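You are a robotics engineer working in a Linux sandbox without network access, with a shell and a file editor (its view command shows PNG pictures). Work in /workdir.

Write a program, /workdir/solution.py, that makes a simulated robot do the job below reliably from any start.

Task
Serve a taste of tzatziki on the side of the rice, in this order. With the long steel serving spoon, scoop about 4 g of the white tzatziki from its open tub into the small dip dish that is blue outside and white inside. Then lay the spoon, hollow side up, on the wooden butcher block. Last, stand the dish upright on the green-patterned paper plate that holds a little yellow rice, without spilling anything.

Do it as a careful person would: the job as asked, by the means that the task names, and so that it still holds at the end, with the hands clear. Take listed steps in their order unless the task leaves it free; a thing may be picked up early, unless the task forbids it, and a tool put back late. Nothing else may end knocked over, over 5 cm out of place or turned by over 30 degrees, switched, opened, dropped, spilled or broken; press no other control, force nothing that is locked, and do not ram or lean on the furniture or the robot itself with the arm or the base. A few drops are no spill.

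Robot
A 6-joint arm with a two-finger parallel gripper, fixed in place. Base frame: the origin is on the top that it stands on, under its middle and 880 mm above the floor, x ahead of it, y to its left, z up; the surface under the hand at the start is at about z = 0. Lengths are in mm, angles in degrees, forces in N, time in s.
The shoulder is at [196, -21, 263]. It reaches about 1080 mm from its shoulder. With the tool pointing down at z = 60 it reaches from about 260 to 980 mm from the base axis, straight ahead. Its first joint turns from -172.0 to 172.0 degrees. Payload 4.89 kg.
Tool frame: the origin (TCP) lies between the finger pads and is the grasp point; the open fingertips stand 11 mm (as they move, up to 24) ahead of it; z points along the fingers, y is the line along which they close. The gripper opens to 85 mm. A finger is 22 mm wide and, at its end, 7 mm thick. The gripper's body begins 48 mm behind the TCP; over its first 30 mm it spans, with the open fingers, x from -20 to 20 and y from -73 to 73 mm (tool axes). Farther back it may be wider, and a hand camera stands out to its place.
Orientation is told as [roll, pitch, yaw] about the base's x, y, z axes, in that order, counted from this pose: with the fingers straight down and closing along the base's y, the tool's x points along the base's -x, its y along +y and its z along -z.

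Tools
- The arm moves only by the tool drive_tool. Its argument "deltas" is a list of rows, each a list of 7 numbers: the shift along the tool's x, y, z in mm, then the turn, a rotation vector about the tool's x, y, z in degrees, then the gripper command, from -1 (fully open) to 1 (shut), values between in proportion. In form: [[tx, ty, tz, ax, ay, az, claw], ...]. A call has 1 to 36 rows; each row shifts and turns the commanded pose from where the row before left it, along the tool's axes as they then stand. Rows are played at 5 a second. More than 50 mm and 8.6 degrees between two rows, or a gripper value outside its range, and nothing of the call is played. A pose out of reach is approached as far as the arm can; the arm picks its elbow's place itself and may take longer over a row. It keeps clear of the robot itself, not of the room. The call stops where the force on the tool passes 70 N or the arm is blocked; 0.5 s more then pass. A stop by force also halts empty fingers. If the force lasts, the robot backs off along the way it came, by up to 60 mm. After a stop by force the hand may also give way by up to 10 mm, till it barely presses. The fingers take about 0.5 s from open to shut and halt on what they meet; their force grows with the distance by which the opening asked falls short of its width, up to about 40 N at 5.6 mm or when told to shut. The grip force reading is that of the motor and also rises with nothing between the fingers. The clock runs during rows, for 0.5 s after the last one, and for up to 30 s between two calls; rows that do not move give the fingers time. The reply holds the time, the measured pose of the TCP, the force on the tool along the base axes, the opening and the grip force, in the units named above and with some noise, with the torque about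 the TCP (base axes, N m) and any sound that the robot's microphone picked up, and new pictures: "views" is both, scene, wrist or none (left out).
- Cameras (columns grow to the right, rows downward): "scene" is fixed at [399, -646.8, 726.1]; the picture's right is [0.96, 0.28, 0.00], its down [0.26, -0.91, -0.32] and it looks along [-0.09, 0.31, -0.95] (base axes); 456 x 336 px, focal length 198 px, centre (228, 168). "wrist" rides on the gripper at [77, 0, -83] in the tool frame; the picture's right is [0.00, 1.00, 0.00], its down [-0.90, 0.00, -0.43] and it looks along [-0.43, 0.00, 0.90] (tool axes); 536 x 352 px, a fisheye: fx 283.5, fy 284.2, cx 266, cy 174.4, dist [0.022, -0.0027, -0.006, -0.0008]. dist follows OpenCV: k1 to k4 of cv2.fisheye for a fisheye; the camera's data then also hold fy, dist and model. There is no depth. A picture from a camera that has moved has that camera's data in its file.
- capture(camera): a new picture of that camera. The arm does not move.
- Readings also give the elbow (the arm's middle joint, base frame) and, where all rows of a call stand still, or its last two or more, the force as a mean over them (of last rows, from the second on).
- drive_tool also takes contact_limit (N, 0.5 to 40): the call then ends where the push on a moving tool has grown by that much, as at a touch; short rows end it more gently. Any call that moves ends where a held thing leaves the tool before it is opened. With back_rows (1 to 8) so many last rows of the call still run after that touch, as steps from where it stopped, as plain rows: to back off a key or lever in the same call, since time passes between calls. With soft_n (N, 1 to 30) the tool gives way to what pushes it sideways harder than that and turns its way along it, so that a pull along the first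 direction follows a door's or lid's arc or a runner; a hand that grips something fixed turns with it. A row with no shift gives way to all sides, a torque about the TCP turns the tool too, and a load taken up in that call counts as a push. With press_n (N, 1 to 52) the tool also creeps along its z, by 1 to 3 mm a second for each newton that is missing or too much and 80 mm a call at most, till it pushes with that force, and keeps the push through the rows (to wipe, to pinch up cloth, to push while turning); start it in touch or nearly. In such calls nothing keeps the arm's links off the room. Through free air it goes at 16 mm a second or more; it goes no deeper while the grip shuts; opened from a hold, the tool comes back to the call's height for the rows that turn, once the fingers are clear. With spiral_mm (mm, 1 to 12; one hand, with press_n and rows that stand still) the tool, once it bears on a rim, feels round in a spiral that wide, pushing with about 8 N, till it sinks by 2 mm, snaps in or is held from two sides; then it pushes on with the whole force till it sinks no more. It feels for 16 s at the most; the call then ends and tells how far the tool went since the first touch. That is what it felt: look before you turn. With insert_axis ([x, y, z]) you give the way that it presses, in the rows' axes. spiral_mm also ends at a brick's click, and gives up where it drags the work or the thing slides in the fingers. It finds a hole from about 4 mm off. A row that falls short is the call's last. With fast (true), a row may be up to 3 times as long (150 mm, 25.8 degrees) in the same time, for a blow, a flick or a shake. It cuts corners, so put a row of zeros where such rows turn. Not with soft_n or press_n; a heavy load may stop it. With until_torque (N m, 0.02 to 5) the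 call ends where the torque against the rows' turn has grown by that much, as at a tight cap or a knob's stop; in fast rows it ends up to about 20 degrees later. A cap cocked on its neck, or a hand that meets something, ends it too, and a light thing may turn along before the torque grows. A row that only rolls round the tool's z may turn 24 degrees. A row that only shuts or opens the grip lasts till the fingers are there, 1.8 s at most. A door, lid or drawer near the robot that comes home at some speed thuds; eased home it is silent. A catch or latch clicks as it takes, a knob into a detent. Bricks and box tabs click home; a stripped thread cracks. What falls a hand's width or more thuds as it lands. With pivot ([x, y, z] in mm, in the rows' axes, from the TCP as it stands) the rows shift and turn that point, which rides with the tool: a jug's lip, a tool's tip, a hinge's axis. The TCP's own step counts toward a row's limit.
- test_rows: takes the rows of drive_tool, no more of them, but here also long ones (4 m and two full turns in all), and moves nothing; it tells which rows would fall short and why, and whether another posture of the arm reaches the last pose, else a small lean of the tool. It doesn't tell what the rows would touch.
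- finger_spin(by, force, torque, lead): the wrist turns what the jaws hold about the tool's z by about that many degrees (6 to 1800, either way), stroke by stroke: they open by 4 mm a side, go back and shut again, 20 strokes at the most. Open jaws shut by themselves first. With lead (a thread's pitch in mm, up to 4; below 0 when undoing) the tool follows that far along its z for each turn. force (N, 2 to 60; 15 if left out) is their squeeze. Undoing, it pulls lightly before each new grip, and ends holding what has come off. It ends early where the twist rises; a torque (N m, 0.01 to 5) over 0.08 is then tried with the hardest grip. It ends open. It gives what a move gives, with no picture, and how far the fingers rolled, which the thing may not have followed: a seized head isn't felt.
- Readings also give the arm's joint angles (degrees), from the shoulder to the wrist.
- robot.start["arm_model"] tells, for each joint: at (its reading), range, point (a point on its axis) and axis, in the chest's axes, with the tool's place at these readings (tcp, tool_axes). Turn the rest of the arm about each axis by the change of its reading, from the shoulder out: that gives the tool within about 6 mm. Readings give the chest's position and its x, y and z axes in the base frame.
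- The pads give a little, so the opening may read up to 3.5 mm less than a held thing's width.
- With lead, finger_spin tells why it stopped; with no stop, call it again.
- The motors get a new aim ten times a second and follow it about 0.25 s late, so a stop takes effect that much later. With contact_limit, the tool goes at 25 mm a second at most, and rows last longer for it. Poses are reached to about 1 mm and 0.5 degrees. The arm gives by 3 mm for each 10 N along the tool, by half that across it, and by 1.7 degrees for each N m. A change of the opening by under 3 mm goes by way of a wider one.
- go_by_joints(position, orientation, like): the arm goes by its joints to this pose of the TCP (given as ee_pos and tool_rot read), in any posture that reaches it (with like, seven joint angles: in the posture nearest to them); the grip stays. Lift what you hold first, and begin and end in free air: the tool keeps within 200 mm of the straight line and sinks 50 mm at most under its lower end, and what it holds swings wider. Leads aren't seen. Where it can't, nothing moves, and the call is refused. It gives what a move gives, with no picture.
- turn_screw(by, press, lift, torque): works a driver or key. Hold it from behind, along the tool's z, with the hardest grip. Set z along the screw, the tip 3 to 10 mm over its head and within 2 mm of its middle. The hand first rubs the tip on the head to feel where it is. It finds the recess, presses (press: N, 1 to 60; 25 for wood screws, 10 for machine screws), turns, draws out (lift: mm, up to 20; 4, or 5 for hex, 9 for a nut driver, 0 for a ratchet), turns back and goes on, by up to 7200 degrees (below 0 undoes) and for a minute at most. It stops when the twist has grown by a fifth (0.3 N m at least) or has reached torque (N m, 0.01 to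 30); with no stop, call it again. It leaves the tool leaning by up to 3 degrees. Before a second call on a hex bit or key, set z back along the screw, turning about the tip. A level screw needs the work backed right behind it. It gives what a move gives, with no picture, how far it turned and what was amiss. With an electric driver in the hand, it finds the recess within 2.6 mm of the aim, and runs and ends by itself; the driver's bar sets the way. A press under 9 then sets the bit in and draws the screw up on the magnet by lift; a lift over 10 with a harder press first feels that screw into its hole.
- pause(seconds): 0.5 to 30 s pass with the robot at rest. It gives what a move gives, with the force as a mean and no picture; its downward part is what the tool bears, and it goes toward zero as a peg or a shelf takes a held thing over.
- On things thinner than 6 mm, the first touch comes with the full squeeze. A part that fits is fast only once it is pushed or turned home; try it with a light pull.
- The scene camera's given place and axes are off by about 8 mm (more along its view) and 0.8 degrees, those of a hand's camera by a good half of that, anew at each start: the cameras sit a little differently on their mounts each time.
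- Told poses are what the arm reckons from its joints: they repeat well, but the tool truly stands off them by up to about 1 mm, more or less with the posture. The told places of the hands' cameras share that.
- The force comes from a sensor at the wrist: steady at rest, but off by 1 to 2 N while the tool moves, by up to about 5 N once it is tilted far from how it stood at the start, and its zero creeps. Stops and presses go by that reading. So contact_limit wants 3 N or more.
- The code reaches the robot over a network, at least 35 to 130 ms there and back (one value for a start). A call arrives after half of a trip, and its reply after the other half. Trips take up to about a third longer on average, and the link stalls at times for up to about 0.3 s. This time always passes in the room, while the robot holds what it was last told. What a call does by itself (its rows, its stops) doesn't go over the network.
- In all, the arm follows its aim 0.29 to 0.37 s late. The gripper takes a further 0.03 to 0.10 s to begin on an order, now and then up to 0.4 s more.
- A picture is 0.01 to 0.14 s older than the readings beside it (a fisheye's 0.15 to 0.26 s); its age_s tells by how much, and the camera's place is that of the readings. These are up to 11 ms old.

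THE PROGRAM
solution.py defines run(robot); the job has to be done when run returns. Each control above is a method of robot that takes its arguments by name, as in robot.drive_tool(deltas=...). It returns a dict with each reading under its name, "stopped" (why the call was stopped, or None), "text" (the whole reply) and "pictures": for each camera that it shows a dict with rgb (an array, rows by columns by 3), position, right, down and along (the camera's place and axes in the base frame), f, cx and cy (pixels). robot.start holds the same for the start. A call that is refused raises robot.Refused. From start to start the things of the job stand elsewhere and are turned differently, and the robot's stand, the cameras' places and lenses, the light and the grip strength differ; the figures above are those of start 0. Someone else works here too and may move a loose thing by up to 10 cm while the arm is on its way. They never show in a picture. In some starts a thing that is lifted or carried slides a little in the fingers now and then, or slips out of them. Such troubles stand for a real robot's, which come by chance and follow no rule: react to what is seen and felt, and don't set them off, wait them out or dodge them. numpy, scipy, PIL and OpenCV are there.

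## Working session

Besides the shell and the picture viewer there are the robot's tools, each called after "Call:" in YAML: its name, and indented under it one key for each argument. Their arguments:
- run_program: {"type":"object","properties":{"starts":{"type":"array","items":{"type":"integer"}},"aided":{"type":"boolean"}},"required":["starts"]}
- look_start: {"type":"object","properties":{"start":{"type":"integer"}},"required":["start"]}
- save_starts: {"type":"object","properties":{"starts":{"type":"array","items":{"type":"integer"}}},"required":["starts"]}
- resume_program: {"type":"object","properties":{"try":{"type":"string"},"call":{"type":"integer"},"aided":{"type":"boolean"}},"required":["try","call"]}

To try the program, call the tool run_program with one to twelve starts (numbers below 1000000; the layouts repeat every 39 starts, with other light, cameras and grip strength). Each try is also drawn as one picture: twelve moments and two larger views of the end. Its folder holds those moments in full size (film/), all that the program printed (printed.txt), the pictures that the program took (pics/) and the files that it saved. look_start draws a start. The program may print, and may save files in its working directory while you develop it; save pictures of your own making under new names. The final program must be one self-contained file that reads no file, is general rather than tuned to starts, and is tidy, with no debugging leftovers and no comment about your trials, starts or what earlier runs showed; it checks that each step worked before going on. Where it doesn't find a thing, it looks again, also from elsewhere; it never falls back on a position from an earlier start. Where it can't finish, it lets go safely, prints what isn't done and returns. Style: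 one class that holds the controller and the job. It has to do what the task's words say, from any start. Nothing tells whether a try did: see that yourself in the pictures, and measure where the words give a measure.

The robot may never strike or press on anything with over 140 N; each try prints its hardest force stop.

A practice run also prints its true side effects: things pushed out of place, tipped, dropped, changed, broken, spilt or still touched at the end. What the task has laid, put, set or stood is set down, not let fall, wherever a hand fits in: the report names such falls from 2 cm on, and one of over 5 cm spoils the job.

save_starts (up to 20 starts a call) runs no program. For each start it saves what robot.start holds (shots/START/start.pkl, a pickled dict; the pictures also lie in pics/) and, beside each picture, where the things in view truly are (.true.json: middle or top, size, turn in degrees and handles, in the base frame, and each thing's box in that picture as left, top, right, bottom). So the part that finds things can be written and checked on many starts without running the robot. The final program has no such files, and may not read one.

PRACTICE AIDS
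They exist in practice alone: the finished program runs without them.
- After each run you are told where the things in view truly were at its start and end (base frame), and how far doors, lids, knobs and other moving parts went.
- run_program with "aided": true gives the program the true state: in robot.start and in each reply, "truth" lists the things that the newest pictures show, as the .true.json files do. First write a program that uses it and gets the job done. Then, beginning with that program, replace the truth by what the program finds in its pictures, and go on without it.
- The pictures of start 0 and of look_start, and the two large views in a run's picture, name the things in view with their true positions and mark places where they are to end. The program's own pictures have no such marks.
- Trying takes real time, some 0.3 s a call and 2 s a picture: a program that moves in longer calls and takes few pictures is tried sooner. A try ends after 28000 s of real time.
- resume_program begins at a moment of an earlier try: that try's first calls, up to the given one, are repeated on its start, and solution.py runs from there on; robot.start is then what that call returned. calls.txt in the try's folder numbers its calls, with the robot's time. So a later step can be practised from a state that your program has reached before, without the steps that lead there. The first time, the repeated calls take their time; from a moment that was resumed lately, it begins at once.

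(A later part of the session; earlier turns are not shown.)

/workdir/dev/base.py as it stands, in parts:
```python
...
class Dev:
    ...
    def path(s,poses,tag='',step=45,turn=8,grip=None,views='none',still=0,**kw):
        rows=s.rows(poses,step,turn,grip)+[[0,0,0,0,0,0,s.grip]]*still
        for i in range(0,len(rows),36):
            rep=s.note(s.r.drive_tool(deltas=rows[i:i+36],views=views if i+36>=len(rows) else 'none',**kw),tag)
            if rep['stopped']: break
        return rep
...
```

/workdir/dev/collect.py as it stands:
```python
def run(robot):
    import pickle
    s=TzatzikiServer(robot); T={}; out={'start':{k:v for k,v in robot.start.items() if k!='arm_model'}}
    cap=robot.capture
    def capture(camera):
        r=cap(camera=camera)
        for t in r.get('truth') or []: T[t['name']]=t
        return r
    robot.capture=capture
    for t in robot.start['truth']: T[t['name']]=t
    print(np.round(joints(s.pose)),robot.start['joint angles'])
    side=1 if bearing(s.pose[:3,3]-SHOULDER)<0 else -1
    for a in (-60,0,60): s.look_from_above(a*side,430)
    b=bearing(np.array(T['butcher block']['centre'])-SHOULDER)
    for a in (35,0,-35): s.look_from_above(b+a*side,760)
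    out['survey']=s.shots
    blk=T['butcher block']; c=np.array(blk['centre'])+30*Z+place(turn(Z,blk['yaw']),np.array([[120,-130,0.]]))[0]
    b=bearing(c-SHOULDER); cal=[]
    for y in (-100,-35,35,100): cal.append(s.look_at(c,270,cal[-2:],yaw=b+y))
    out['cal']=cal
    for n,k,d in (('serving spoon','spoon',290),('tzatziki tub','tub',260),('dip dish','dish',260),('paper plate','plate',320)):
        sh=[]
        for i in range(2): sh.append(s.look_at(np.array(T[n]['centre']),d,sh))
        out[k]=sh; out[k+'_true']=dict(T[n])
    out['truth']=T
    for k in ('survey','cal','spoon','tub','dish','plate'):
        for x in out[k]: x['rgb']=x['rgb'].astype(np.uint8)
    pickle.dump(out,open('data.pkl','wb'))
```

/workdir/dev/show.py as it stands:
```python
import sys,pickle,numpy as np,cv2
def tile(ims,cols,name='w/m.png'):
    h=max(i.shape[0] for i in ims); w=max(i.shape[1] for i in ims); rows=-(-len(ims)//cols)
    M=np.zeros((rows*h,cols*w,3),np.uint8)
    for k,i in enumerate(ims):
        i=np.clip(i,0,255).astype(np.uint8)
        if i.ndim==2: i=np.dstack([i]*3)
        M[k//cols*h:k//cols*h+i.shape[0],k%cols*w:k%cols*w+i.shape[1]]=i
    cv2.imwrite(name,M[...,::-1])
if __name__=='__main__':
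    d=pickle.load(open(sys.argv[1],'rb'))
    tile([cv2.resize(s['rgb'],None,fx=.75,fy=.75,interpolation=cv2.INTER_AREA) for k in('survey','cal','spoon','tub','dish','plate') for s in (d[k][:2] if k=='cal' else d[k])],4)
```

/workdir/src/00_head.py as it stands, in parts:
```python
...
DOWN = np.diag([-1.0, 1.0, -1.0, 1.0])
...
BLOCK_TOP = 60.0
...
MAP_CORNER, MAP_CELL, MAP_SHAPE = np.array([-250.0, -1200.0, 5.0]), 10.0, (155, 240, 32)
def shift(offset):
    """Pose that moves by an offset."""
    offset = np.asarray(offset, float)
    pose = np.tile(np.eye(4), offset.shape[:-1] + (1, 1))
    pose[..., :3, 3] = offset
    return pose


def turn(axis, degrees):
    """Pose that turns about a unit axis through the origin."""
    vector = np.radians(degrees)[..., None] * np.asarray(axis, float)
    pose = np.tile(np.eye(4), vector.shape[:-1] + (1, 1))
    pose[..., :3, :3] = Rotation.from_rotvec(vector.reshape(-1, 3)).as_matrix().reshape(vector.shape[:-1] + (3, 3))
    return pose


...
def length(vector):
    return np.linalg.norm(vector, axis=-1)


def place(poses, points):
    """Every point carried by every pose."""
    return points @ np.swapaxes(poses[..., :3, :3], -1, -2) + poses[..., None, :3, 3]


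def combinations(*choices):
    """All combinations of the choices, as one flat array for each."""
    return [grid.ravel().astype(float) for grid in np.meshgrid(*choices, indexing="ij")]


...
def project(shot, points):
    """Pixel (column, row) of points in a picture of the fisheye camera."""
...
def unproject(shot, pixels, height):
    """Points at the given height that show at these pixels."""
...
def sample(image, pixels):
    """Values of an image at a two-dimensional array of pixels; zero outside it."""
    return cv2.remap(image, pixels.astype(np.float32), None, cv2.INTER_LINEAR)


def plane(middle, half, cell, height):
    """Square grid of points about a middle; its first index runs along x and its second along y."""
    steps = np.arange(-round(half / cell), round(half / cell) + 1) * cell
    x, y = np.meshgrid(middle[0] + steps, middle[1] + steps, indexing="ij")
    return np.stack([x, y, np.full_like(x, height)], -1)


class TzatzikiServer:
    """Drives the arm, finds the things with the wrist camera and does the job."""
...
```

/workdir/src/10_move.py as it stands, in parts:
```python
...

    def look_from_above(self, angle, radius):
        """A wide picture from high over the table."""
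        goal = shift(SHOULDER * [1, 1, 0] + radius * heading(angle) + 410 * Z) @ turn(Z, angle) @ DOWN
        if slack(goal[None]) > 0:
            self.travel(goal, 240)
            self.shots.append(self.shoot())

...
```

View /workdir/w/m.png

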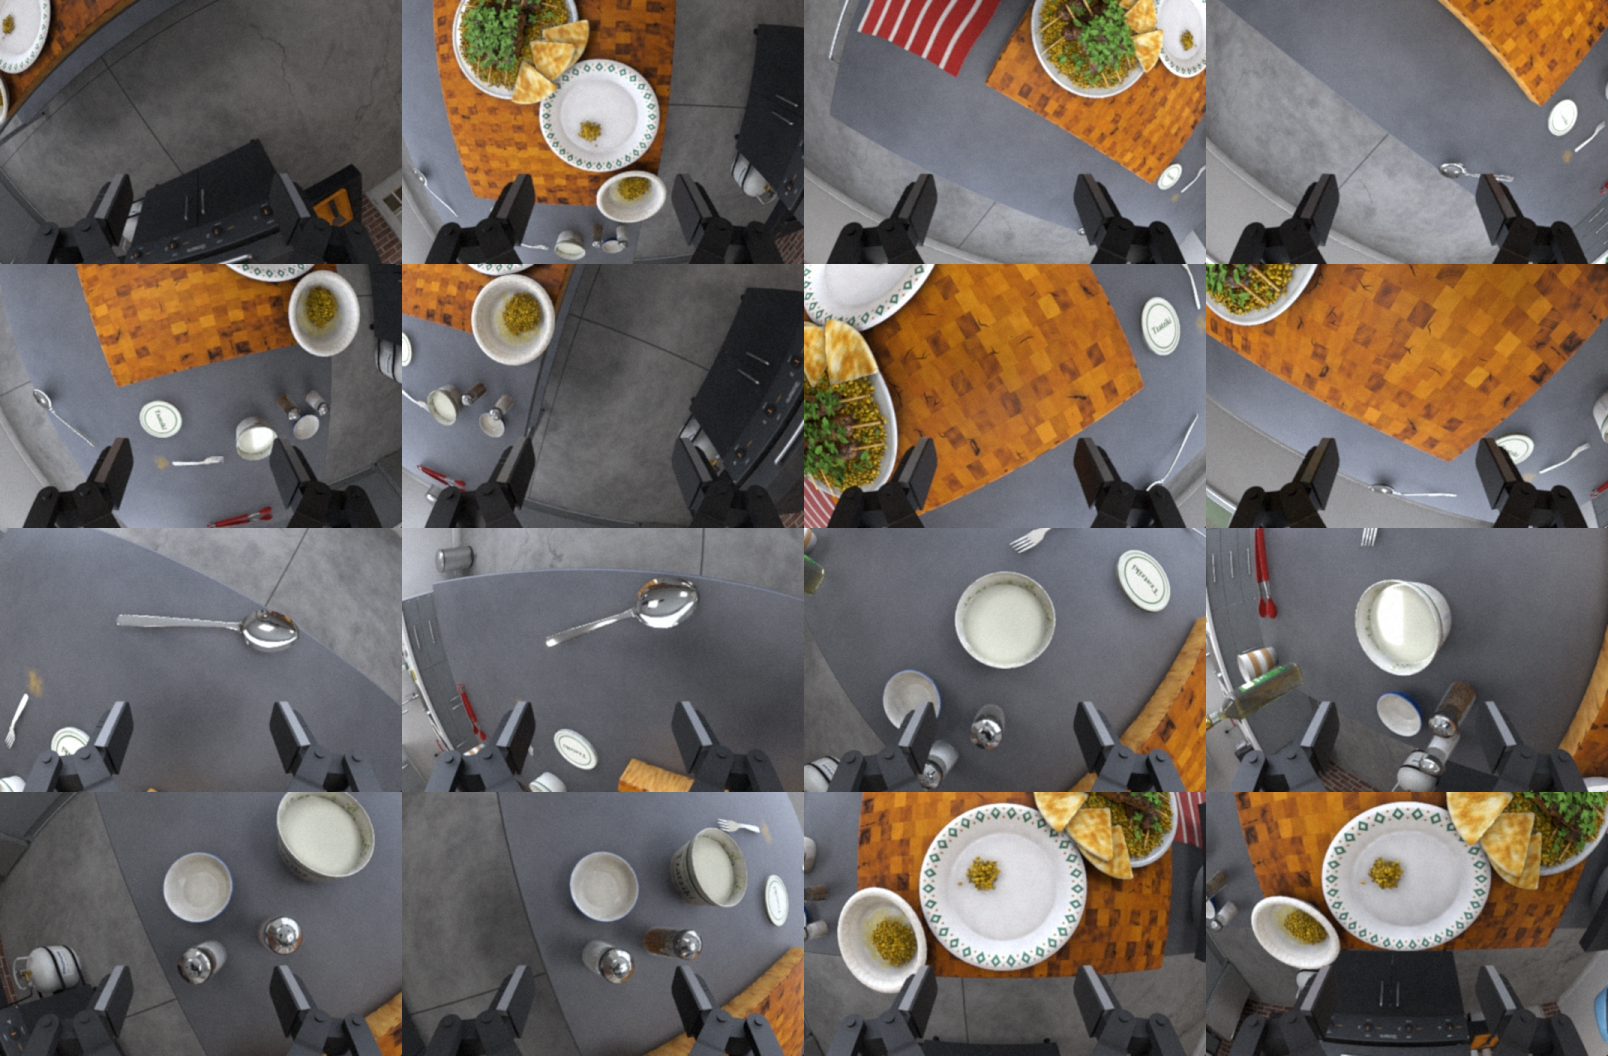

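```bash
cd /workdir; python - <<'E'
s=open('src/10_move.py').read()
s=s.replace('def look_from_above(self, angle, radius):','def look_from_above(self, angle, radius, lean=0):').replace('+ 410 * Z) @ turn(Z, angle) @ DOWN','+ 410 * Z) @ turn(Z, angle) @ turn(Y, lean) @ DOWN')
open('src/10_move.py','w').write(s)
s=open('dev/collect.py').read()
s=s.replace('s.look_from_above(a*side,430)','s.look_from_above(a*side,490,15)').replace('(-60,0,60)','(-62,0,62)')
open('dev/collect.py','w').write(s)
E
cat src/00_head.py src/10_move.py dev/collect.py > solution.py
```

```text
(no output)
```

Call:
run_program:
  starts: [39,40,42,43,48,49,52,53,58,59,65,73]
  aided: true

```text
start 39: the program ran to its end; ended at 55 s after 54 calls; force stops 0; side effects: none; picture: runs/026_start39/film.png
truly, at the start (base frame, mm): serving spoon middle [447.0, -832.0, 11.0], turned 167.0 degrees; tzatziki tub middle [750.0, -580.0, 34.0], turned -45.0 degrees; dip dish middle [842.0, -657.0, 15.0], turned 126.0 degrees; butcher block middle [510.0, -266.0, 30.0], turned -45.0 degrees; paper plate middle [619.0, -201.0, 73.0], turned -45.0 degrees; kefta kebab middle [321.0, -223.0, 105.0], turned -64.0 degrees; kefta kebab middle [353.0, -213.0, 105.0], turned -65.0 degrees; kefta kebab middle [384.0, -192.0, 106.0], turned -65.0 degrees; kefta kebab middle [315.0, -173.0, 93.0], turned -155.0 degrees; serving platter middle [356.0, -192.0, 73.0], turned -45.0 degrees; kefta kebab middle [313.0, -134.0, 93.0], turned -155.0 degrees; pita wedge middle [466.0, -240.0, 91.0]; pita wedge middle [460.0, -174.0, 91.0]
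truly, at the end (base frame, mm): serving spoon middle [447.0, -832.0, 11.0], turned 167.0 degrees; tzatziki tub middle [750.0, -580.0, 34.0], turned -45.0 degrees; dip dish middle [842.0, -657.0, 15.0], turned 126.0 degrees; butcher block middle [510.0, -266.0, 30.0], turned -45.0 degrees; paper plate middle [619.0, -201.0, 73.0], turned -45.0 degrees; pita wedge middle [466.0, -240.0, 91.0]; pita wedge middle [460.0, -174.0, 91.0]; pita wedge middle [461.0, -126.0, 89.0]; paper bowl middle [824.0, -288.0, 81.0], turned -45.0 degrees; kefta kebab middle [384.0, -192.0, 106.0], turned -65.0 degrees; kefta kebab middle [353.0, -213.0, 105.0], turned -65.0 degrees; serving platter middle [356.0, -192.0, 73.0], turned -45.0 degrees; kefta kebab middle [321.0, -223.0, 105.0], turned -64.0 degrees; kefta kebab middle [315.0, -173.0, 93.0], turned -155.0 degrees; kefta kebab middle [313.0, -134.0, 93.0], turned -155.0 degrees
[-91. -11. 113. 102.  90. -91.] [-90.5, -10.7, 0.0, 112.5, 101.8, 89.9, -90.5]

start 40: the program ran to its end; ended at 53 s after 54 calls; force stops 0; side effects: none; picture: runs/026_start40/film.png
truly, at the start (base frame, mm): serving spoon middle [345.0, 277.0, 11.0], turned 120.0 degrees; tzatziki tub middle [157.0, -259.0, 34.0], turned -71.0 degrees; dip dish middle [311.0, -236.0, 15.0], turned -40.0 degrees; butcher block middle [751.0, -222.0, 30.0], turned 180.0 degrees; paper plate middle [720.0, -345.0, 73.0], turned 180.0 degrees; tzatziki tub lid middle [315.0, 0.0, 5.0], turned 180.0 degrees
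truly, at the end (base frame, mm): serving spoon middle [345.0, 277.0, 11.0], turned 120.0 degrees; tzatziki tub middle [157.0, -259.0, 34.0], turned -71.0 degrees; dip dish middle [311.0, -236.0, 15.0], turned -40.0 degrees; butcher block middle [751.0, -222.0, 30.0], turned 180.0 degrees; paper plate middle [720.0, -345.0, 73.0], turned 180.0 degrees; paper bowl middle [514.0, -429.0, 81.0], turned -180.0 degrees; pita wedge middle [800.0, -210.0, 91.0]; pita wedge middle [852.0, -252.0, 91.0]; pita wedge middle [885.0, -287.0, 89.0]; kefta kebab middle [893.0, -185.0, 106.0], turned 160.0 degrees; kefta kebab middle [900.0, -149.0, 105.0], turned 160.0 degrees; serving platter middle [913.0, -166.0, 73.0], turned -180.0 degrees; kefta kebab middle [955.0, -150.0, 93.0], turned 70.0 degrees; kefta kebab middle [916.0, -119.0, 105.0], turned 161.0 degrees; kefta kebab middle [984.0, -177.0, 93.0], turned 70.0 degrees
[ 13. -41. 129.  56. 113.  -1.] [13.2, -41.2, 0.0, 129.4, 56.1, 113.1, -0.9]

start 42: the program ran to its end; ended at 55 s after 54 calls; force stops 0; side effects: none; picture: runs/026_start42/film.png
truly, at the start (base frame, mm): serving spoon middle [1013.0, -268.0, 11.0], turned -13.0 degrees; tzatziki tub middle [1081.0, 174.0, 34.0], turned -109.0 degrees; dip dish middle [908.0, 321.0, 15.0], turned 91.0 degrees; butcher block middle [549.0, 172.0, 30.0], turned 0.0 degrees; paper plate middle [580.0, 295.0, 73.0], turned 0.0 degrees; pita wedge middle [500.0, 160.0, 91.0]; kefta kebab middle [384.0, 69.0, 105.0], turned -19.0 degrees; kefta kebab middle [400.0, 99.0, 105.0], turned -20.0 degrees; kefta kebab middle [407.0, 135.0, 106.0], turned -20.0 degrees; serving platter middle [387.0, 116.0, 73.0], turned 0.0 degrees; pita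 wedge middle [448.0, 202.0, 91.0]; kefta kebab middle [345.0, 100.0, 93.0], turned -110.0 degrees; kefta kebab middle [316.0, 127.0, 93.0], turned -110.0 degrees; pita wedge middle [415.0, 237.0, 89.0]
truly, at the end (base frame, mm): serving spoon middle [1013.0, -268.0, 11.0], turned -13.0 degrees; tzatziki tub middle [1081.0, 174.0, 34.0], turned -109.0 degrees; dip dish middle [908.0, 321.0, 15.0], turned 91.0 degrees; butcher block middle [549.0, 172.0, 30.0], turned 0.0 degrees; paper plate middle [580.0, 295.0, 73.0], turned 0.0 degrees; pita wedge middle [500.0, 160.0, 91.0]; pita wedge middle [448.0, 202.0, 91.0]; pita wedge middle [415.0, 237.0, 89.0]; paper bowl middle [786.0, 379.0, 81.0], turned 0.0 degrees; kefta kebab middle [407.0, 135.0, 106.0], turned -20.0 degrees; kefta kebab middle [400.0, 99.0, 105.0], turned -20.0 degrees; serving platter middle [387.0, 116.0, 73.0], turned 0.0 degrees; kefta kebab middle [384.0, 69.0, 105.0], turned -19.0 degrees; kefta kebab middle [345.0, 100.0, 93.0], turned -110.0 degrees; kefta kebab middle [316.0, 127.0, 93.0], turned -110.0 degrees
[-21.  11.  95. 105.  90. -21.] [-21.1, 10.7, 0.0, 94.6, 105.4, 90.0, -21.2]

start 43: the program ran to its end; ended at 60 s after 54 calls; force stops 0; side effects: none; picture: runs/026_start43/film.png
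truly, at the start (base frame, mm): serving spoon middle [934.0, 538.0, 11.0], turned -51.0 degrees; tzatziki tub middle [606.0, 749.0, 34.0], turned -52.0 degrees; dip dish middle [481.0, 834.0, 15.0], turned 45.0 degrees; butcher block middle [266.0, 510.0, 30.0], turned 45.0 degrees; paper plate middle [202.0, 619.0, 73.0], turned 45.0 degrees; pita wedge middle [241.0, 466.0, 91.0]; pita wedge middle [174.0, 460.0, 91.0]; kefta kebab middle [193.0, 384.0, 106.0], turned 25.0 degrees; pita wedge middle [126.0, 461.0, 89.0]; kefta kebab middle [213.0, 353.0, 105.0], turned 25.0 degrees; kefta kebab middle [223.0, 321.0, 105.0], turned 26.0 degrees; serving platter middle [192.0, 356.0, 73.0], turned 45.0 degrees; kefta kebab middle [173.0, 315.0, 93.0], turned -65.0 degrees; kefta kebab middle [134.0, 313.0, 93.0], turned -65.0 degrees; paper bowl middle [288.0, 824.0, 81.0], turned 45.0 degrees
truly, at the end (base frame, mm): serving spoon middle [934.0, 538.0, 11.0], turned -51.0 degrees; tzatziki tub middle [606.0, 749.0, 34.0], turned -52.0 degrees; dip dish middle [481.0, 834.0, 15.0], turned 45.0 degrees; butcher block middle [266.0, 510.0, 30.0], turned 45.0 degrees; paper plate middle [202.0, 619.0, 73.0], turned 45.0 degrees; pita wedge middle [241.0, 466.0, 91.0]; pita wedge middle [174.0, 460.0, 91.0]; pita wedge middle [126.0, 461.0, 89.0]; kefta kebab middle [193.0, 384.0, 106.0], turned 25.0 degrees; kefta kebab middle [213.0, 353.0, 105.0], turned 25.0 degrees; serving platter middle [192.0, 356.0, 73.0], turned 45.0 degrees; kefta kebab middle [223.0, 321.0, 105.0], turned 26.0 degrees; kefta kebab middle [173.0, 315.0, 93.0], turned -65.0 degrees; paper bowl middle [288.0, 824.0, 81.0], turned 45.0 degrees; kefta kebab middle [134.0, 313.0, 93.0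], turned -65.0 degrees
[ 55.  13.  97. 110.  90.  55.] [55.3, 13.4, 0.0, 96.6, 110.0, 90.0, 55.3]

start 48: the program ran to its end; ended at 52 s after 54 calls; force stops 0; side effects: none; picture: runs/026_start48/film.png
truly, at the start (base frame, mm): serving spoon middle [585.0, 153.0, 11.0], turned -24.0 degrees; tzatziki tub middle [311.0, -171.0, 34.0], turned -159.0 degrees; dip dish middle [170.0, -336.0, 15.0], turned -179.0 degrees; butcher block middle [751.0, -222.0, 30.0], turned 180.0 degrees; paper plate middle [720.0, -345.0, 73.0], turned 180.0 degrees; tzatziki tub lid middle [315.0, 0.0, 5.0], turned 180.0 degrees
truly, at the end (base frame, mm): serving spoon middle [585.0, 153.0, 11.0], turned -24.0 degrees; tzatziki tub middle [311.0, -171.0, 34.0], turned -159.0 degrees; dip dish middle [170.0, -336.0, 15.0], turned -179.0 degrees; butcher block middle [751.0, -222.0, 30.0], turned 180.0 degrees; paper plate middle [720.0, -345.0, 73.0], turned 180.0 degrees; paper bowl middle [514.0, -429.0, 81.0], turned -180.0 degrees; pita wedge middle [800.0, -210.0, 91.0]; pita wedge middle [852.0, -252.0, 91.0]; pita wedge middle [885.0, -287.0, 89.0]; kefta kebab middle [893.0, -185.0, 106.0], turned 160.0 degrees; kefta kebab middle [900.0, -149.0, 105.0], turned 160.0 degrees; serving platter middle [913.0, -166.0, 73.0], turned -180.0 degrees; kefta kebab middle [955.0, -150.0, 93.0], turned 70.0 degrees; kefta kebab middle [916.0, -119.0, 105.0], turned 161.0 degrees; kefta kebab middle [984.0, -177.0, 93.0], turned 70.0 degrees
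[ 10.  -5. 107. 103.  90.  10.] [10.4, -4.6, 0.0, 107.2, 102.6, 90.1, 10.4]

start 49: the program ran to its end; ended at 53 s after 54 calls; force stops 0; side effects: none; picture: runs/026_start49/film.png
truly, at the start (base frame, mm): serving spoon middle [192.0, 554.0, 11.0], turned 93.0 degrees; tzatziki tub middle [343.0, 118.0, 34.0], turned 62.0 degrees; dip dish middle [408.0, -110.0, 15.0], turned -162.0 degrees; butcher block middle [724.0, 409.0, 30.0], turned -135.0 degrees; paper plate middle [789.0, 301.0, 73.0], turned -135.0 degrees; tzatziki tub lid middle [258.0, 258.0, 5.0], turned -135.0 degrees; paper bowl middle [702.0, 95.0, 81.0], turned -135.0 degrees; pita wedge middle [749.0, 453.0, 91.0]; pepper shaker middle [477.0, -3.0, 44.0], turned -105.0 degrees
truly, at the end (base frame, mm): serving spoon middle [192.0, 554.0, 11.0], turned 93.0 degrees; tzatziki tub middle [343.0, 118.0, 34.0], turned 62.0 degrees; dip dish middle [408.0, -110.0, 15.0], turned -162.0 degrees; butcher block middle [724.0, 409.0, 30.0], turned -135.0 degrees; paper plate middle [789.0, 301.0, 73.0], turned -135.0 degrees; pita wedge middle [816.0, 460.0, 91.0]; pita wedge middle [864.0, 459.0, 89.0]; pita wedge middle [749.0, 453.0, 91.0]; paper bowl middle [702.0, 95.0, 81.0], turned -135.0 degrees; kefta kebab middle [797.0, 536.0, 106.0], turned -155.0 degrees; kefta kebab middle [776.0, 567.0, 105.0], turned -155.0 degrees; serving platter middle [798.0, 563.0, 73.0], turned -135.0 degrees; kefta kebab middle [817.0, 605.0, 93.0], turned 115.0 degrees; kefta kebab middle [856.0, 606.0, 93.0], turned 115.0 degrees; kefta kebab middle [767.0, 599.0, 105.0], turned -154.0 degrees
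[ 21.  -0. 108. 108.  90.  21.] [20.8, -0.2, 0.0, 107.8, 107.5, 89.9, 20.7]

start 52: the program ran to its end; ended at 52 s after 54 calls; force stops 0; side effects: none; picture: runs/026_start52/film.png
truly, at the start (base frame, mm): serving spoon middle [403.0, 283.0, 11.0], turned 131.0 degrees; tzatziki tub middle [216.0, -247.0, 34.0], turned 88.0 degrees; dip dish middle [420.0, -300.0, 15.0], turned 180.0 degrees; butcher block middle [801.0, -222.0, 30.0], turned 180.0 degrees; paper plate middle [770.0, -345.0, 73.0], turned 180.0 degrees; pepper shaker middle [335.0, -340.0, 44.0], turned -150.0 degrees; salt shaker middle [325.0, -425.0, 44.0], turned 180.0 degrees; paper bowl middle [564.0, -429.0, 81.0], turned -180.0 degrees; tzatziki tub lid middle [365.0, 0.0, 5.0], turned 180.0 degrees; plastic fork middle [190.0, -60.0, 6.0], turned -96.0 degrees
truly, at the end (base frame, mm): serving spoon middle [403.0, 283.0, 11.0], turned 131.0 degrees; tzatziki tub middle [216.0, -247.0, 34.0], turned 88.0 degrees; dip dish middle [420.0, -300.0, 15.0], turned 180.0 degrees; butcher block middle [801.0, -222.0, 30.0], turned 180.0 degrees; paper plate middle [770.0, -345.0, 73.0], turned 180.0 degrees; paper bowl middle [564.0, -429.0, 81.0], turned -180.0 degrees; pita wedge middle [850.0, -210.0, 91.0]; pita wedge middle [902.0, -252.0, 91.0]; pita wedge middle [935.0, -287.0, 89.0]; kefta kebab middle [943.0, -185.0, 106.0], turned 160.0 degrees; kefta kebab middle [950.0, -149.0, 105.0], turned 160.0 degrees; serving platter middle [963.0, -166.0, 73.0], turned -180.0 degrees; kefta kebab middle [1005.0, -150.0, 93.0], turned 70.0 degrees; kefta kebab middle [966.0, -119.0, 105.0], turned 161.0 degrees; kefta kebab middle [1034.0, -177.0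, 93.0], turned 70.0 degrees
[-59. -11. 115. 104.  90. -59.] [-59.1, -10.5, 0.0, 114.8, 104.4, 89.9, -59.2]

start 53: the program ran to its end; ended at 56 s after 54 calls; force stops 0; side effects: none; picture: runs/026_start53/film.png
truly, at the start (base frame, mm): serving spoon middle [269.0, 620.0, 11.0], turned -68.0 degrees; tzatziki tub middle [337.0, 113.0, 34.0], turned 128.0 degrees; dip dish middle [434.0, -114.0, 15.0], turned 111.0 degrees; butcher block middle [724.0, 409.0, 30.0], turned -135.0 degrees; paper plate middle [789.0, 301.0, 73.0], turned -135.0 degrees; paper bowl middle [702.0, 95.0, 81.0], turned -135.0 degrees; pepper shaker middle [477.0, -3.0, 44.0], turned -105.0 degrees; salt shaker middle [530.0, -71.0, 44.0], turned -135.0 degrees; tzatziki tub lid middle [258.0, 258.0, 5.0], turned -135.0 degrees; pita wedge middle [749.0, 453.0, 91.0]
truly, at the end (base frame, mm): serving spoon middle [269.0, 620.0, 11.0], turned -68.0 degrees; tzatziki tub middle [337.0, 113.0, 34.0], turned 128.0 degrees; dip dish middle [434.0, -114.0, 15.0], turned 111.0 degrees; butcher block middle [724.0, 409.0, 30.0], turned -135.0 degrees; paper plate middle [789.0, 301.0, 73.0], turned -135.0 degrees; pita wedge middle [816.0, 460.0, 91.0]; pita wedge middle [864.0, 459.0, 89.0]; pita wedge middle [749.0, 453.0, 91.0]; paper bowl middle [702.0, 95.0, 81.0], turned -135.0 degrees; kefta kebab middle [797.0, 536.0, 106.0], turned -155.0 degrees; kefta kebab middle [776.0, 567.0, 105.0], turned -155.0 degrees; serving platter middle [798.0, 563.0, 73.0], turned -135.0 degrees; kefta kebab middle [817.0, 605.0, 93.0], turned 115.0 degrees; kefta kebab middle [856.0, 606.0, 93.0], turned 115.0 degrees; kefta kebab middle [767.0, 599.0, 105.0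], turned -154.0 degrees
[  4.   2. 109. 111.  90.   4.] [4.2, 1.8, 0.0, 109.2, 110.9, 90.0, 4.1]

start 58: the program ran to its end; ended at 59 s after 54 calls; force stops 0; side effects: none; picture: runs/026_start58/film.png
truly, at the start (base frame, mm): serving spoon middle [493.0, -954.0, 11.0], turned -169.0 degrees; tzatziki tub middle [750.0, -580.0, 34.0], turned -45.0 degrees; dip dish middle [859.0, -439.0, 15.0], turned -49.0 degrees; butcher block middle [510.0, -266.0, 30.0], turned -45.0 degrees; paper plate middle [619.0, -201.0, 73.0], turned -45.0 degrees; kefta kebab middle [321.0, -223.0, 105.0], turned -64.0 degrees; kefta kebab middle [353.0, -213.0, 105.0], turned -65.0 degrees; kefta kebab middle [315.0, -173.0, 93.0], turned -155.0 degrees; serving platter middle [356.0, -191.0, 73.0], turned -45.0 degrees; kefta kebab middle [384.0, -192.0, 106.0], turned -65.0 degrees
truly, at the end (base frame, mm): serving spoon middle [493.0, -954.0, 11.0], turned -169.0 degrees; tzatziki tub middle [750.0, -580.0, 34.0], turned -45.0 degrees; dip dish middle [859.0, -439.0, 15.0], turned -49.0 degrees; butcher block middle [510.0, -266.0, 30.0], turned -45.0 degrees; paper plate middle [619.0, -201.0, 73.0], turned -45.0 degrees; pita wedge middle [466.0, -240.0, 91.0]; pita wedge middle [460.0, -174.0, 91.0]; pita wedge middle [461.0, -126.0, 89.0]; kefta kebab middle [384.0, -192.0, 106.0], turned -65.0 degrees; kefta kebab middle [353.0, -213.0, 105.0], turned -65.0 degrees; serving platter middle [356.0, -191.0, 73.0], turned -45.0 degrees; kefta kebab middle [321.0, -223.0, 105.0], turned -64.0 degrees; kefta kebab middle [315.0, -173.0, 93.0], turned -155.0 degrees; paper bowl middle [824.0, -288.0, 81.0], turned -45.0 degrees; kefta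 kebab middle [313.0, -134.0, 93.0], turned -155.0 degrees
[-101.   -4.  113.  110.   90. -101.] [-100.6, -3.6, 0.0, 113.4, 109.7, 90.0, -100.7]

start 59: the program ran to its end; ended at 54 s after 54 calls; force stops 0; side effects: none; picture: runs/026_start59/film.png
truly, at the start (base frame, mm): serving spoon middle [293.0, 299.0, 11.0], turned 158.0 degrees; tzatziki tub middle [321.0, -136.0, 34.0], turned -179.0 degrees; dip dish middle [191.0, -263.0, 15.0], turned -28.0 degrees; butcher block middle [801.0, -172.0, 30.0], turned 180.0 degrees; paper plate middle [770.0, -295.0, 73.0], turned 180.0 degrees; paper bowl middle [564.0, -379.0, 81.0], turned -180.0 degrees; pepper shaker middle [335.0, -290.0, 44.0], turned -150.0 degrees; salt shaker middle [325.0, -375.0, 44.0], turned 180.0 degrees
truly, at the end (base frame, mm): serving spoon middle [293.0, 299.0, 11.0], turned 158.0 degrees; tzatziki tub middle [321.0, -136.0, 34.0], turned -179.0 degrees; dip dish middle [191.0, -263.0, 15.0], turned -28.0 degrees; butcher block middle [801.0, -172.0, 30.0], turned 180.0 degrees; paper plate middle [770.0, -295.0, 73.0], turned 180.0 degrees; paper bowl middle [564.0, -379.0, 81.0], turned -180.0 degrees; pita wedge middle [850.0, -160.0, 91.0]; pita wedge middle [902.0, -202.0, 91.0]; pita wedge middle [935.0, -237.0, 89.0]; kefta kebab middle [943.0, -135.0, 106.0], turned 160.0 degrees; kefta kebab middle [950.0, -99.0, 105.0], turned 160.0 degrees; serving platter middle [963.0, -116.0, 73.0], turned -180.0 degrees; kefta kebab middle [1005.0, -100.0, 93.0], turned 70.0 degrees; kefta kebab middle [966.0, -69.0, 105.0], turned 161.0 degrees; kefta kebab middle [1034.0, -127.0, 93.0], turned 70.0 degrees
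[-51.  -6. 109. 103.  90. -51.] [-50.6, -5.5, 0.0, 108.6, 103.0, 90.0, -50.6]

start 65: the program ran to its end; ended at 57 s after 54 calls; force stops 0; side effects: none; picture: runs/026_start65/film.png
truly, at the start (base frame, mm): serving spoon middle [271.0, 247.0, 11.0], turned -161.0 degrees; tzatziki tub middle [328.0, -167.0, 34.0], turned -97.0 degrees; dip dish middle [185.0, -306.0, 15.0], turned 108.0 degrees; butcher block middle [801.0, -172.0, 30.0], turned 180.0 degrees; paper plate middle [770.0, -295.0, 73.0], turned 180.0 degrees; pita wedge middle [850.0, -160.0, 91.0]; tzatziki tub lid middle [365.0, 50.0, 5.0], turned 180.0 degrees; paper bowl middle [564.0, -379.0, 81.0], turned -180.0 degrees; pita wedge middle [902.0, -202.0, 91.0]; kefta kebab middle [950.0, -99.0, 105.0], turned 160.0 degrees; kefta kebab middle [943.0, -135.0, 106.0], turned 160.0 degrees; pepper shaker middle [335.0, -290.0, 44.0], turned -150.0 degrees; kefta kebab middle [966.0, -69.0, 105.0], turned 161.0 degrees; serving platter middle [963.0, -116.0, 73.0], turned -180.0 degrees; pita wedge middle [935.0, -237.0, 89.0]
truly, at the end (base frame, mm): serving spoon middle [271.0, 247.0, 11.0], turned -161.0 degrees; tzatziki tub middle [328.0, -167.0, 34.0], turned -97.0 degrees; dip dish middle [185.0, -306.0, 15.0], turned 108.0 degrees; butcher block middle [801.0, -172.0, 30.0], turned 180.0 degrees; paper plate middle [770.0, -295.0, 73.0], turned 180.0 degrees; pita wedge middle [902.0, -202.0, 91.0]; pita wedge middle [935.0, -237.0, 89.0]; pita wedge middle [850.0, -160.0, 91.0]; paper bowl middle [564.0, -379.0, 81.0], turned -180.0 degrees; kefta kebab middle [943.0, -135.0, 106.0], turned 160.0 degrees; kefta kebab middle [950.0, -99.0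, 105.0], turned 160.0 degrees; serving platter middle [963.0, -116.0, 73.0], turned -180.0 degrees; kefta kebab middle [1005.0, -100.0, 93.0], turned 70.0 degrees; kefta kebab middle [1034.0, -127.0, 93.0], turned 70.0 degrees; kefta kebab middle [966.0, -69.0, 105.0], turned 161.0 degrees
[-20.   6. 108. 114.  90. -20.] [-20.2, 6.1, 0.0, 107.5, 113.5, 90.0, -20.2]

start 73: the program ran to its end; ended at 59 s after 54 calls; force stops 0; side effects: none; picture: runs/026_start73/film.png
truly, at the start (base frame, mm): serving spoon middle [977.0, 532.0, 11.0], turned -179.0 degrees; tzatziki tub middle [611.0, 775.0, 34.0], turned 118.0 degrees; dip dish middle [481.0, 834.0, 15.0], turned 45.0 degrees; butcher block middle [266.0, 510.0, 30.0], turned 45.0 degrees; paper plate middle [202.0, 619.0, 73.0], turned 45.0 degrees; kefta kebab middle [223.0, 321.0, 105.0], turned 26.0 degrees; kefta kebab middle [213.0, 353.0, 105.0], turned 25.0 degrees; kefta kebab middle [193.0, 384.0, 106.0], turned 25.0 degrees; kefta kebab middle [173.0, 315.0, 93.0], turned -65.0 degrees; serving platter middle [192.0, 356.0, 73.0], turned 45.0 degrees; pita wedge middle [241.0, 466.0, 91.0]; kefta kebab middle [134.0, 313.0, 93.0], turned -65.0 degrees; pita wedge middle [174.0, 460.0, 91.0]; pita wedge middle [126.0, 461.0, 89.0]
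truly, at the end (base frame, mm): serving spoon middle [977.0, 532.0, 11.0], turned -179.0 degrees; tzatziki tub middle [611.0, 775.0, 34.0], turned 118.0 degrees; dip dish middle [481.0, 834.0, 15.0], turned 45.0 degrees; butcher block middle [266.0, 510.0, 30.0], turned 45.0 degrees; paper plate middle [202.0, 619.0, 73.0], turned 45.0 degrees; pita wedge middle [241.0, 466.0, 91.0]; pita wedge middle [174.0, 460.0, 91.0]; pita wedge middle [126.0, 461.0, 89.0]; kefta kebab middle [193.0, 384.0, 106.0], turned 25.0 degrees; kefta kebab middle [213.0, 353.0, 105.0], turned 25.0 degrees; serving platter middle [192.0, 356.0, 73.0], turned 45.0 degrees; kefta kebab middle [223.0, 321.0, 105.0], turned 26.0 degrees; kefta kebab middle [173.0, 315.0, 93.0], turned -65.0 degrees; paper bowl middle [288.0, 824.0, 81.0], turned 45.0 degrees; kefta kebab middle [134.0, 313.0, 93.0], turned -65.0 degrees
[ 27. -10. 116. 106.  90.  27.] [27.2, -10.0, 0.0, 115.7, 105.7, 90.0, 27.2]
```

```bash
cd /workdir
cat > src/20_see.py <<'E'
    # ---------------------------------------------------------------- seeing: surroundings

    @staticmethod
    def brightness(shot, blur=0.7):
        return np.log(cv2.GaussianBlur(shot["rgb"].mean(-1), (0, 0), blur) + 12)

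    @staticmethod
    def in_sight(shot):
        """Mask of the picture without the fingers."""
        rows, columns = np.indices(shot["rgb"].shape[:2])
        aside = np.abs(columns - shot["centre"][0])
        gap = 2.3 * shot["width"] / 2 - 22
        top = 218 - 0.25 * (85 - shot["width"])
        return ((rows < top + 1.2 * np.maximum(0, aside - gap - 75)) | ((aside < gap) & (rows < 325))).astype(np.float32)

    @staticmethod
    def wood(shot):
        """Mask of the block's orange brown."""
        red, green, blue = np.moveaxis(cv2.GaussianBlur(shot["rgb"], (0, 0), 1.0), -1, 0)
        mask = ((red > 1.3 * green) & (green > 1.35 * blue) & (red > 2.3 * blue) & (red > 30)).astype(np.uint8)
        mask = cv2.morphologyEx(mask, cv2.MORPH_CLOSE, np.ones((3, 3), np.uint8))
        return cv2.morphologyEx(mask, cv2.MORPH_OPEN, np.ones((9, 9), np.uint8)).astype(np.float32)

    def bare(self, shot):
        """Mask of the wide, smooth, grey stretches: bare table or floor."""
        colour = np.log(cv2.GaussianBlur(shot["rgb"], (0, 0), 1.3) + 12)
        steep = np.hypot(cv2.Sobel(colour, -1, 1, 0), cv2.Sobel(colour, -1, 0, 1)).max(-1) / 8
        smooth = (steep < 0.028) & (np.ptp(colour, axis=-1) < 0.35) & (self.in_sight(shot) > 0)
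        labels, count = ndimage.label(ndimage.binary_opening(smooth, iterations=2))
        if not count:
            return np.zeros(smooth.shape, np.float32)
        areas = np.bincount(labels.ravel())
        levels = np.concatenate([[9], ndimage.mean(colour.mean(-1), labels, np.arange(1, count + 1))])
        wide = (areas > 1500) & (levels < np.log(165))
        return ndimage.binary_dilation(wide[labels], iterations=2).astype(np.float32)

    def wood_map(self, shots):
        """Map cells in which the top of the block lies bare."""
        cells = MAP_CORNER + MAP_CELL * np.moveaxis(np.indices(MAP_SHAPE[:2] + (1,)), 0, -1)[:, :, 0]
        cells[..., 2] = BLOCK_TOP
        seen, wooden = 0, 0
        for shot in shots:
            pixels, sight = project(shot, cells), self.in_sight(shot)
            weight = ((shot["pose"][2, 3] - BLOCK_TOP) / length(cells - shot["pose"][:3, 3])) ** 6
            seen, wooden = seen + weight * sample(sight, pixels), wooden + weight * sample(self.wood(shot) * sight, pixels)
        labels, count = ndimage.label(ndimage.binary_opening((wooden > 0.6 * seen) & (seen > 0.05), iterations=2))
        return cells, labels == (1 + np.argmax(np.bincount(labels.ravel())[1:]) if count else -1)

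    def map_room(self):
        """Carve away the space through which a picture shows table or block; what is left is in the way."""
        cells = MAP_CORNER + MAP_CELL * np.moveaxis(np.indices(MAP_SHAPE), 0, -1).reshape(MAP_SHAPE[0], -1, 3)
        seen, empty = np.zeros(cells.shape[:2]), np.zeros(cells.shape[:2], bool)
        for shot in self.shots:
            pixels = project(shot, cells)
            sight = self.in_sight(shot)
            seen += sample(sight, pixels)
            empty |= sample(self.bare(shot), pixels) > 0.9
            empty |= (sample(self.wood(shot) * sight, pixels) > 0.9) & (cells[..., 2] > BLOCK_TOP)
        solid = ((seen > 0.9) & ~empty).reshape(MAP_SHAPE)
        self.solid = np.logical_and.accumulate(solid, axis=2)
        self.room = ndimage.distance_transform_edt(~self.solid, sampling=MAP_CELL) - MAP_CELL / 2

    def match_wood(self, first, second, middle):
        """Pairs of pixels that show the same bit of the block's grain in two pictures."""
        grid = plane(middle, 150, 1.0, BLOCK_TOP)
        views = [sample(self.brightness(shot), project(shot, grid)) for shot in (first, second)]
        both = np.minimum(*[sample(self.wood(shot) * self.in_sight(shot), project(shot, grid)) for shot in (first, second)])
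        pairs = []
        for i, j in zip(*(c.astype(int) for c in combinations(range(40, 265, 22), range(40, 265, 22)))):
            if both[i - 32:i + 33, j - 32:j + 33].mean() < 0.97:
                continue
            likeness = cv2.matchTemplate(views[1][i - 38:i + 39, j - 38:j + 39], views[0][i - 20:i + 21, j - 20:j + 21],
                                         cv2.TM_CCOEFF_NORMED)
            likeness = cv2.resize(likeness, None, fx=5, fy=5, interpolation=cv2.INTER_CUBIC)
            peak = np.array(np.unravel_index(likeness.argmax(), likeness.shape))
            if likeness.max() > 0.75:
                pairs.append([project(first, grid[i, j]), project(second, grid[i, j] + [*((peak - 2) / 5 - 18), 0])])
        return np.reshape(pairs, (-1, 2, 2))

    def fit_camera(self, shots, middle):
        """Correct the camera's place on the hand so that all pictures agree on the block's grain."""
        matches = [(a, b, self.match_wood(a, b, middle)) for k, a in enumerate(shots) for b in shots[k + 1:]]

        def correction(values):
            pose = shift(values[:3])
            pose[:3, :3] = Rotation.from_rotvec(values[3:6], degrees=True).as_matrix()
            return pose

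        def misfit(values):
            fix, top = correction(values), BLOCK_TOP + values[6]
            gaps = [unproject({**a, "pose": a["told"] @ fix}, pairs[:, 0], top)
                    - unproject({**b, "pose": b["told"] @ fix}, pairs[:, 1], top) for a, b, pairs in matches]
            return np.concatenate([np.concatenate(gaps)[:, :2].ravel(), values / [3, 3, 3, 0.3, 0.3, 0.3, 0.1]])

        if sum(len(pairs) for _, _, pairs in matches) < 20:
            return False
        fit = optimize.least_squares(misfit, np.zeros(7), loss="soft_l1")
        self.camera_fix = correction(fit.x)
        self.dbg = fit
        for shot in self.shots + shots:
            shot["pose"] = shot["told"] @ self.camera_fix
        return True

E
cat > dev/off.py <<'E'
import sys,glob,pickle,types,time,numpy as np,cv2
sys.path.insert(0,'/workdir/dev'); from show import tile
np.set_printoptions(suppress=True,linewidth=220,precision=2)
exec(''.join(open(f).read() for f in sorted(glob.glob('/workdir/src/*.py'))))
def load(f,cal=True):
    d=pickle.load(open(f,'rb'))
    for k in('survey','cal','spoon','tub','dish','plate'):
        for x in d[k]: x['rgb']=x['rgb'].astype(np.float32)
    s=TzatzikiServer(types.SimpleNamespace(start=d['start'])); s.shots=list(d['survey'])
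    blk=d['truth']['butcher block']; c=np.array(blk['centre'])+30*Z+place(turn(Z,blk['yaw']),np.array([[120,-130,0.]]))[0]
    if cal:
        s.fit_camera(d['cal'],c)
        for k in('spoon','tub','dish','plate'):
            for x in d[k]: x['pose']=x['told']@s.camera_fix
    return s,d
FILES=sorted(glob.glob('/workdir/runs/02[56]_start*/data.pkl'))
def nm(f): return f.split('_start')[1].split('/')[0]
E
cat > /tmp/a.py <<'E'
exec(open('dev/off.py').read())
ims=[]
for f in FILES:
    t=time.time(); s,d=load(f); r=s.dbg.fun[:-7]; print(nm(f),len(r)//2,s.dbg.x,'res',np.median(np.abs(r)).round(2),np.abs(r).max().round(1),round(time.time()-t,1))
    if nm(f) in('37','40','53','58'):
        t=time.time(); s.shots+=d['cal']; s.map_room(); print(time.time()-t)
        h=s.solid.sum(2)*10; cells,w=s.wood_map(s.shots)
        im=cv2.applyColorMap(np.clip(h*255/320,0,255).astype(np.uint8),cv2.COLORMAP_TURBO)[...,::-1].copy(); im[w]=im[w]//2+100
        for n,x in d['truth'].items():
            c=(np.array(x['centre'])-MAP_CORNER)/10; im[int(round(c[0])),int(round(c[1]))]=255
        ims.append(cv2.resize(im[::-1,::-1],None,fx=3,fy=3,interpolation=cv2.INTER_NEAREST))
tile(ims,2)
E
python /tmp/a.py
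```

```text
1 487 [-2.34 -1.29  2.24  0.43 -0.02  0.27 -0.76] res 0.15 0.8 0.9
37 488 [-1.82 -4.69  1.93  0.17  0.3   0.09 -0.95] res 0.19 1.2 0.9
1.7086803913116455Traceback (most recent call last):
  File "/tmp/a.py", line 10, in <module>
    c=(np.array(x['centre'])-MAP_CORNER)/10; im[int(round(c[0])),int(round(c[1]))]=255
                                             ~~^^^^^^^^^^^^^^^^^^^^^^^^^^^^^^^^^^^
IndexError: index 170 is out of bounds for axis 0 with size 155
```

View /workdir/w/m.png

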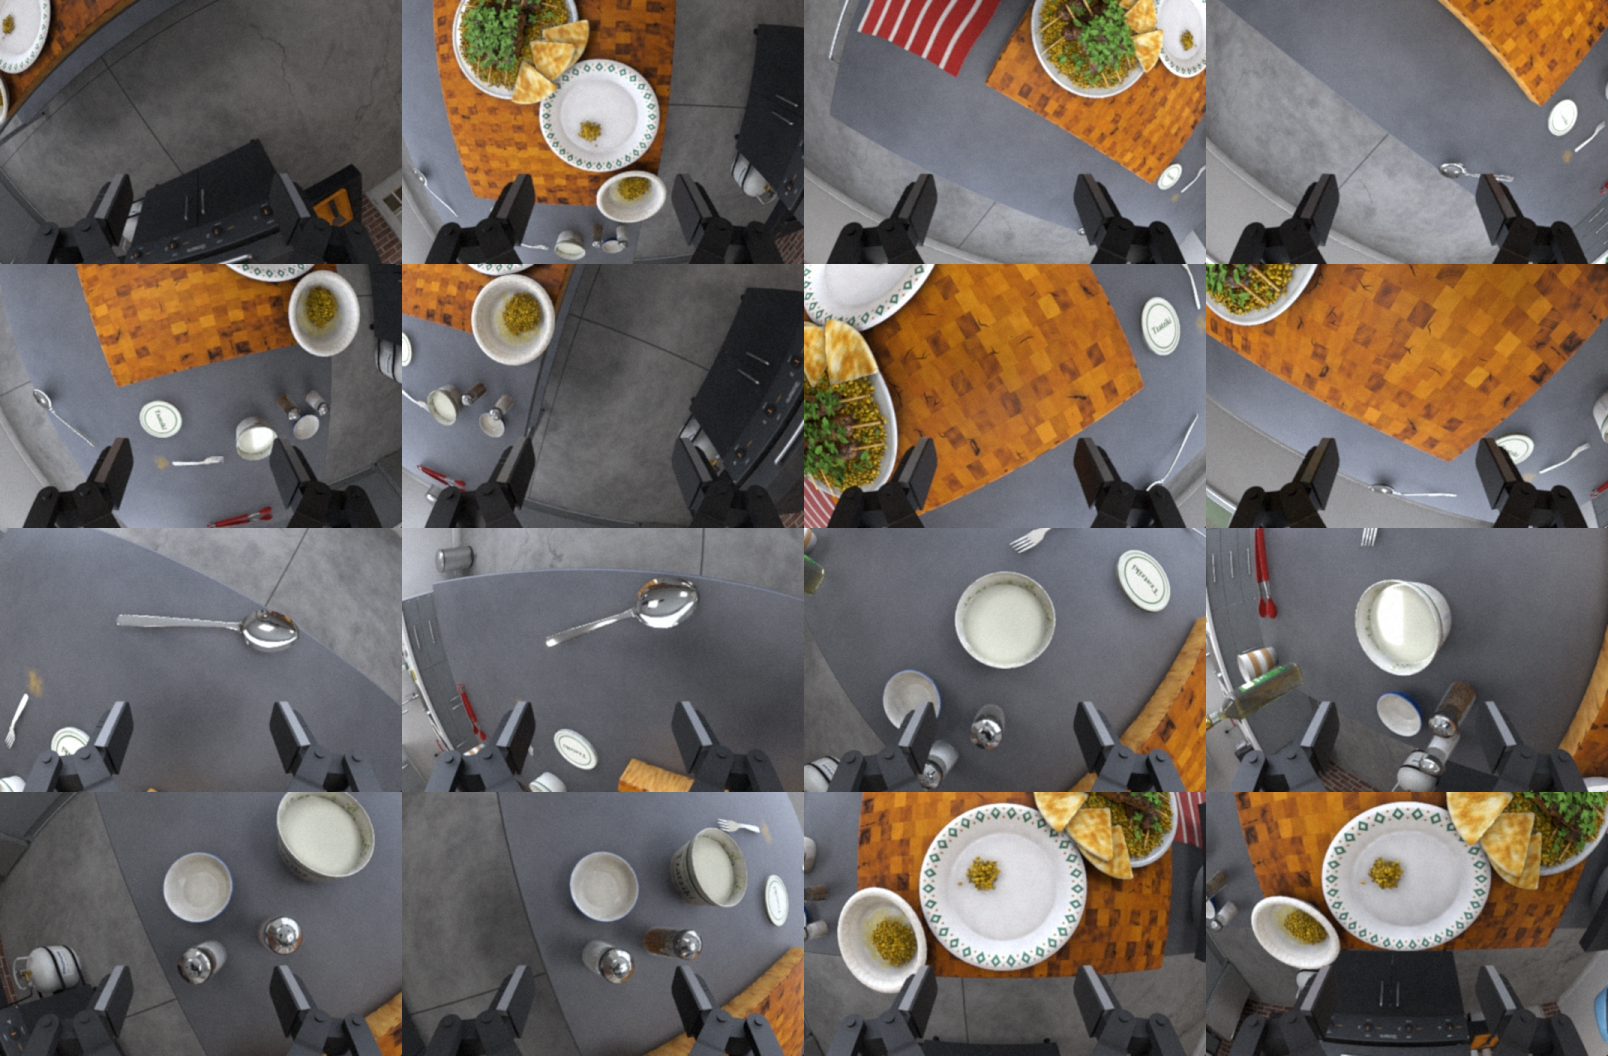

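```bash
cd /workdir; sed -i "s/; im\[int(round(c\[0\])),int(round(c\[1\]))\]=255/; cv2.circle(im,(int(round(c[1])),int(round(c[0]))),0,(255,255,255))/" /tmp/a.py; python /tmp/a.py
```

```text
1 487 [-2.34 -1.29  2.24  0.43 -0.02  0.27 -0.76] res 0.15 0.8 0.9
37 488 [-1.82 -4.69  1.93  0.17  0.3   0.09 -0.95] res 0.19 1.2 0.9
1.8869612216949463
39 465 [-1.63  1.53  0.66 -0.15  0.18  0.58 -0.22] res 0.16 1.1 0.7
40 465 [ -0.92   2.1  -11.72  -0.05  -0.39   1.1    0.03] res 0.25 1.4 0.6
1.6728110313415527
42 477 [-3.13 -0.31  1.51  0.05 -0.17 -0.43  0.37] res 0.18 1.0 0.6
43 472 [-0.65 -2.56  3.57 -0.22 -0.18 -0.19 -0.81] res 0.16 1.0 0.6
48 472 [ 2.44 -5.08  2.59 -0.02 -0.12  0.23 -1.  ] res 0.19 1.2 0.8
49 449 [ 2.06 -3.39  5.72 -0.09 -0.13 -0.06 -0.65] res 0.19 1.1 0.8
52 464 [ 1.72  3.52  2.89 -0.42  0.07 -0.33 -1.04] res 0.19 2.8 0.8
53 452 [-2.41 -1.17  2.76 -0.08 -0.09  0.16 -0.13] res 0.17 1.4 0.8
1.955923080444336
58 476 [-2.56 -2.01  1.46 -0.95 -0.25  0.52 -0.55] res 0.18 15.8 0.6
1.6209824085235596
59 473 [ 1.35  0.22  1.03 -0.2  -0.07  0.21 -0.81] res 0.15 1.1 0.6
65 480 [ 3.06 -4.48  6.75  0.17 -0.45 -0.15 -0.11] res 0.13 1.2 0.7
73 460 [ 6.15 -3.17  0.59 -0.55  0.24  0.66 -0.84] res 0.2 1.3 0.7
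```

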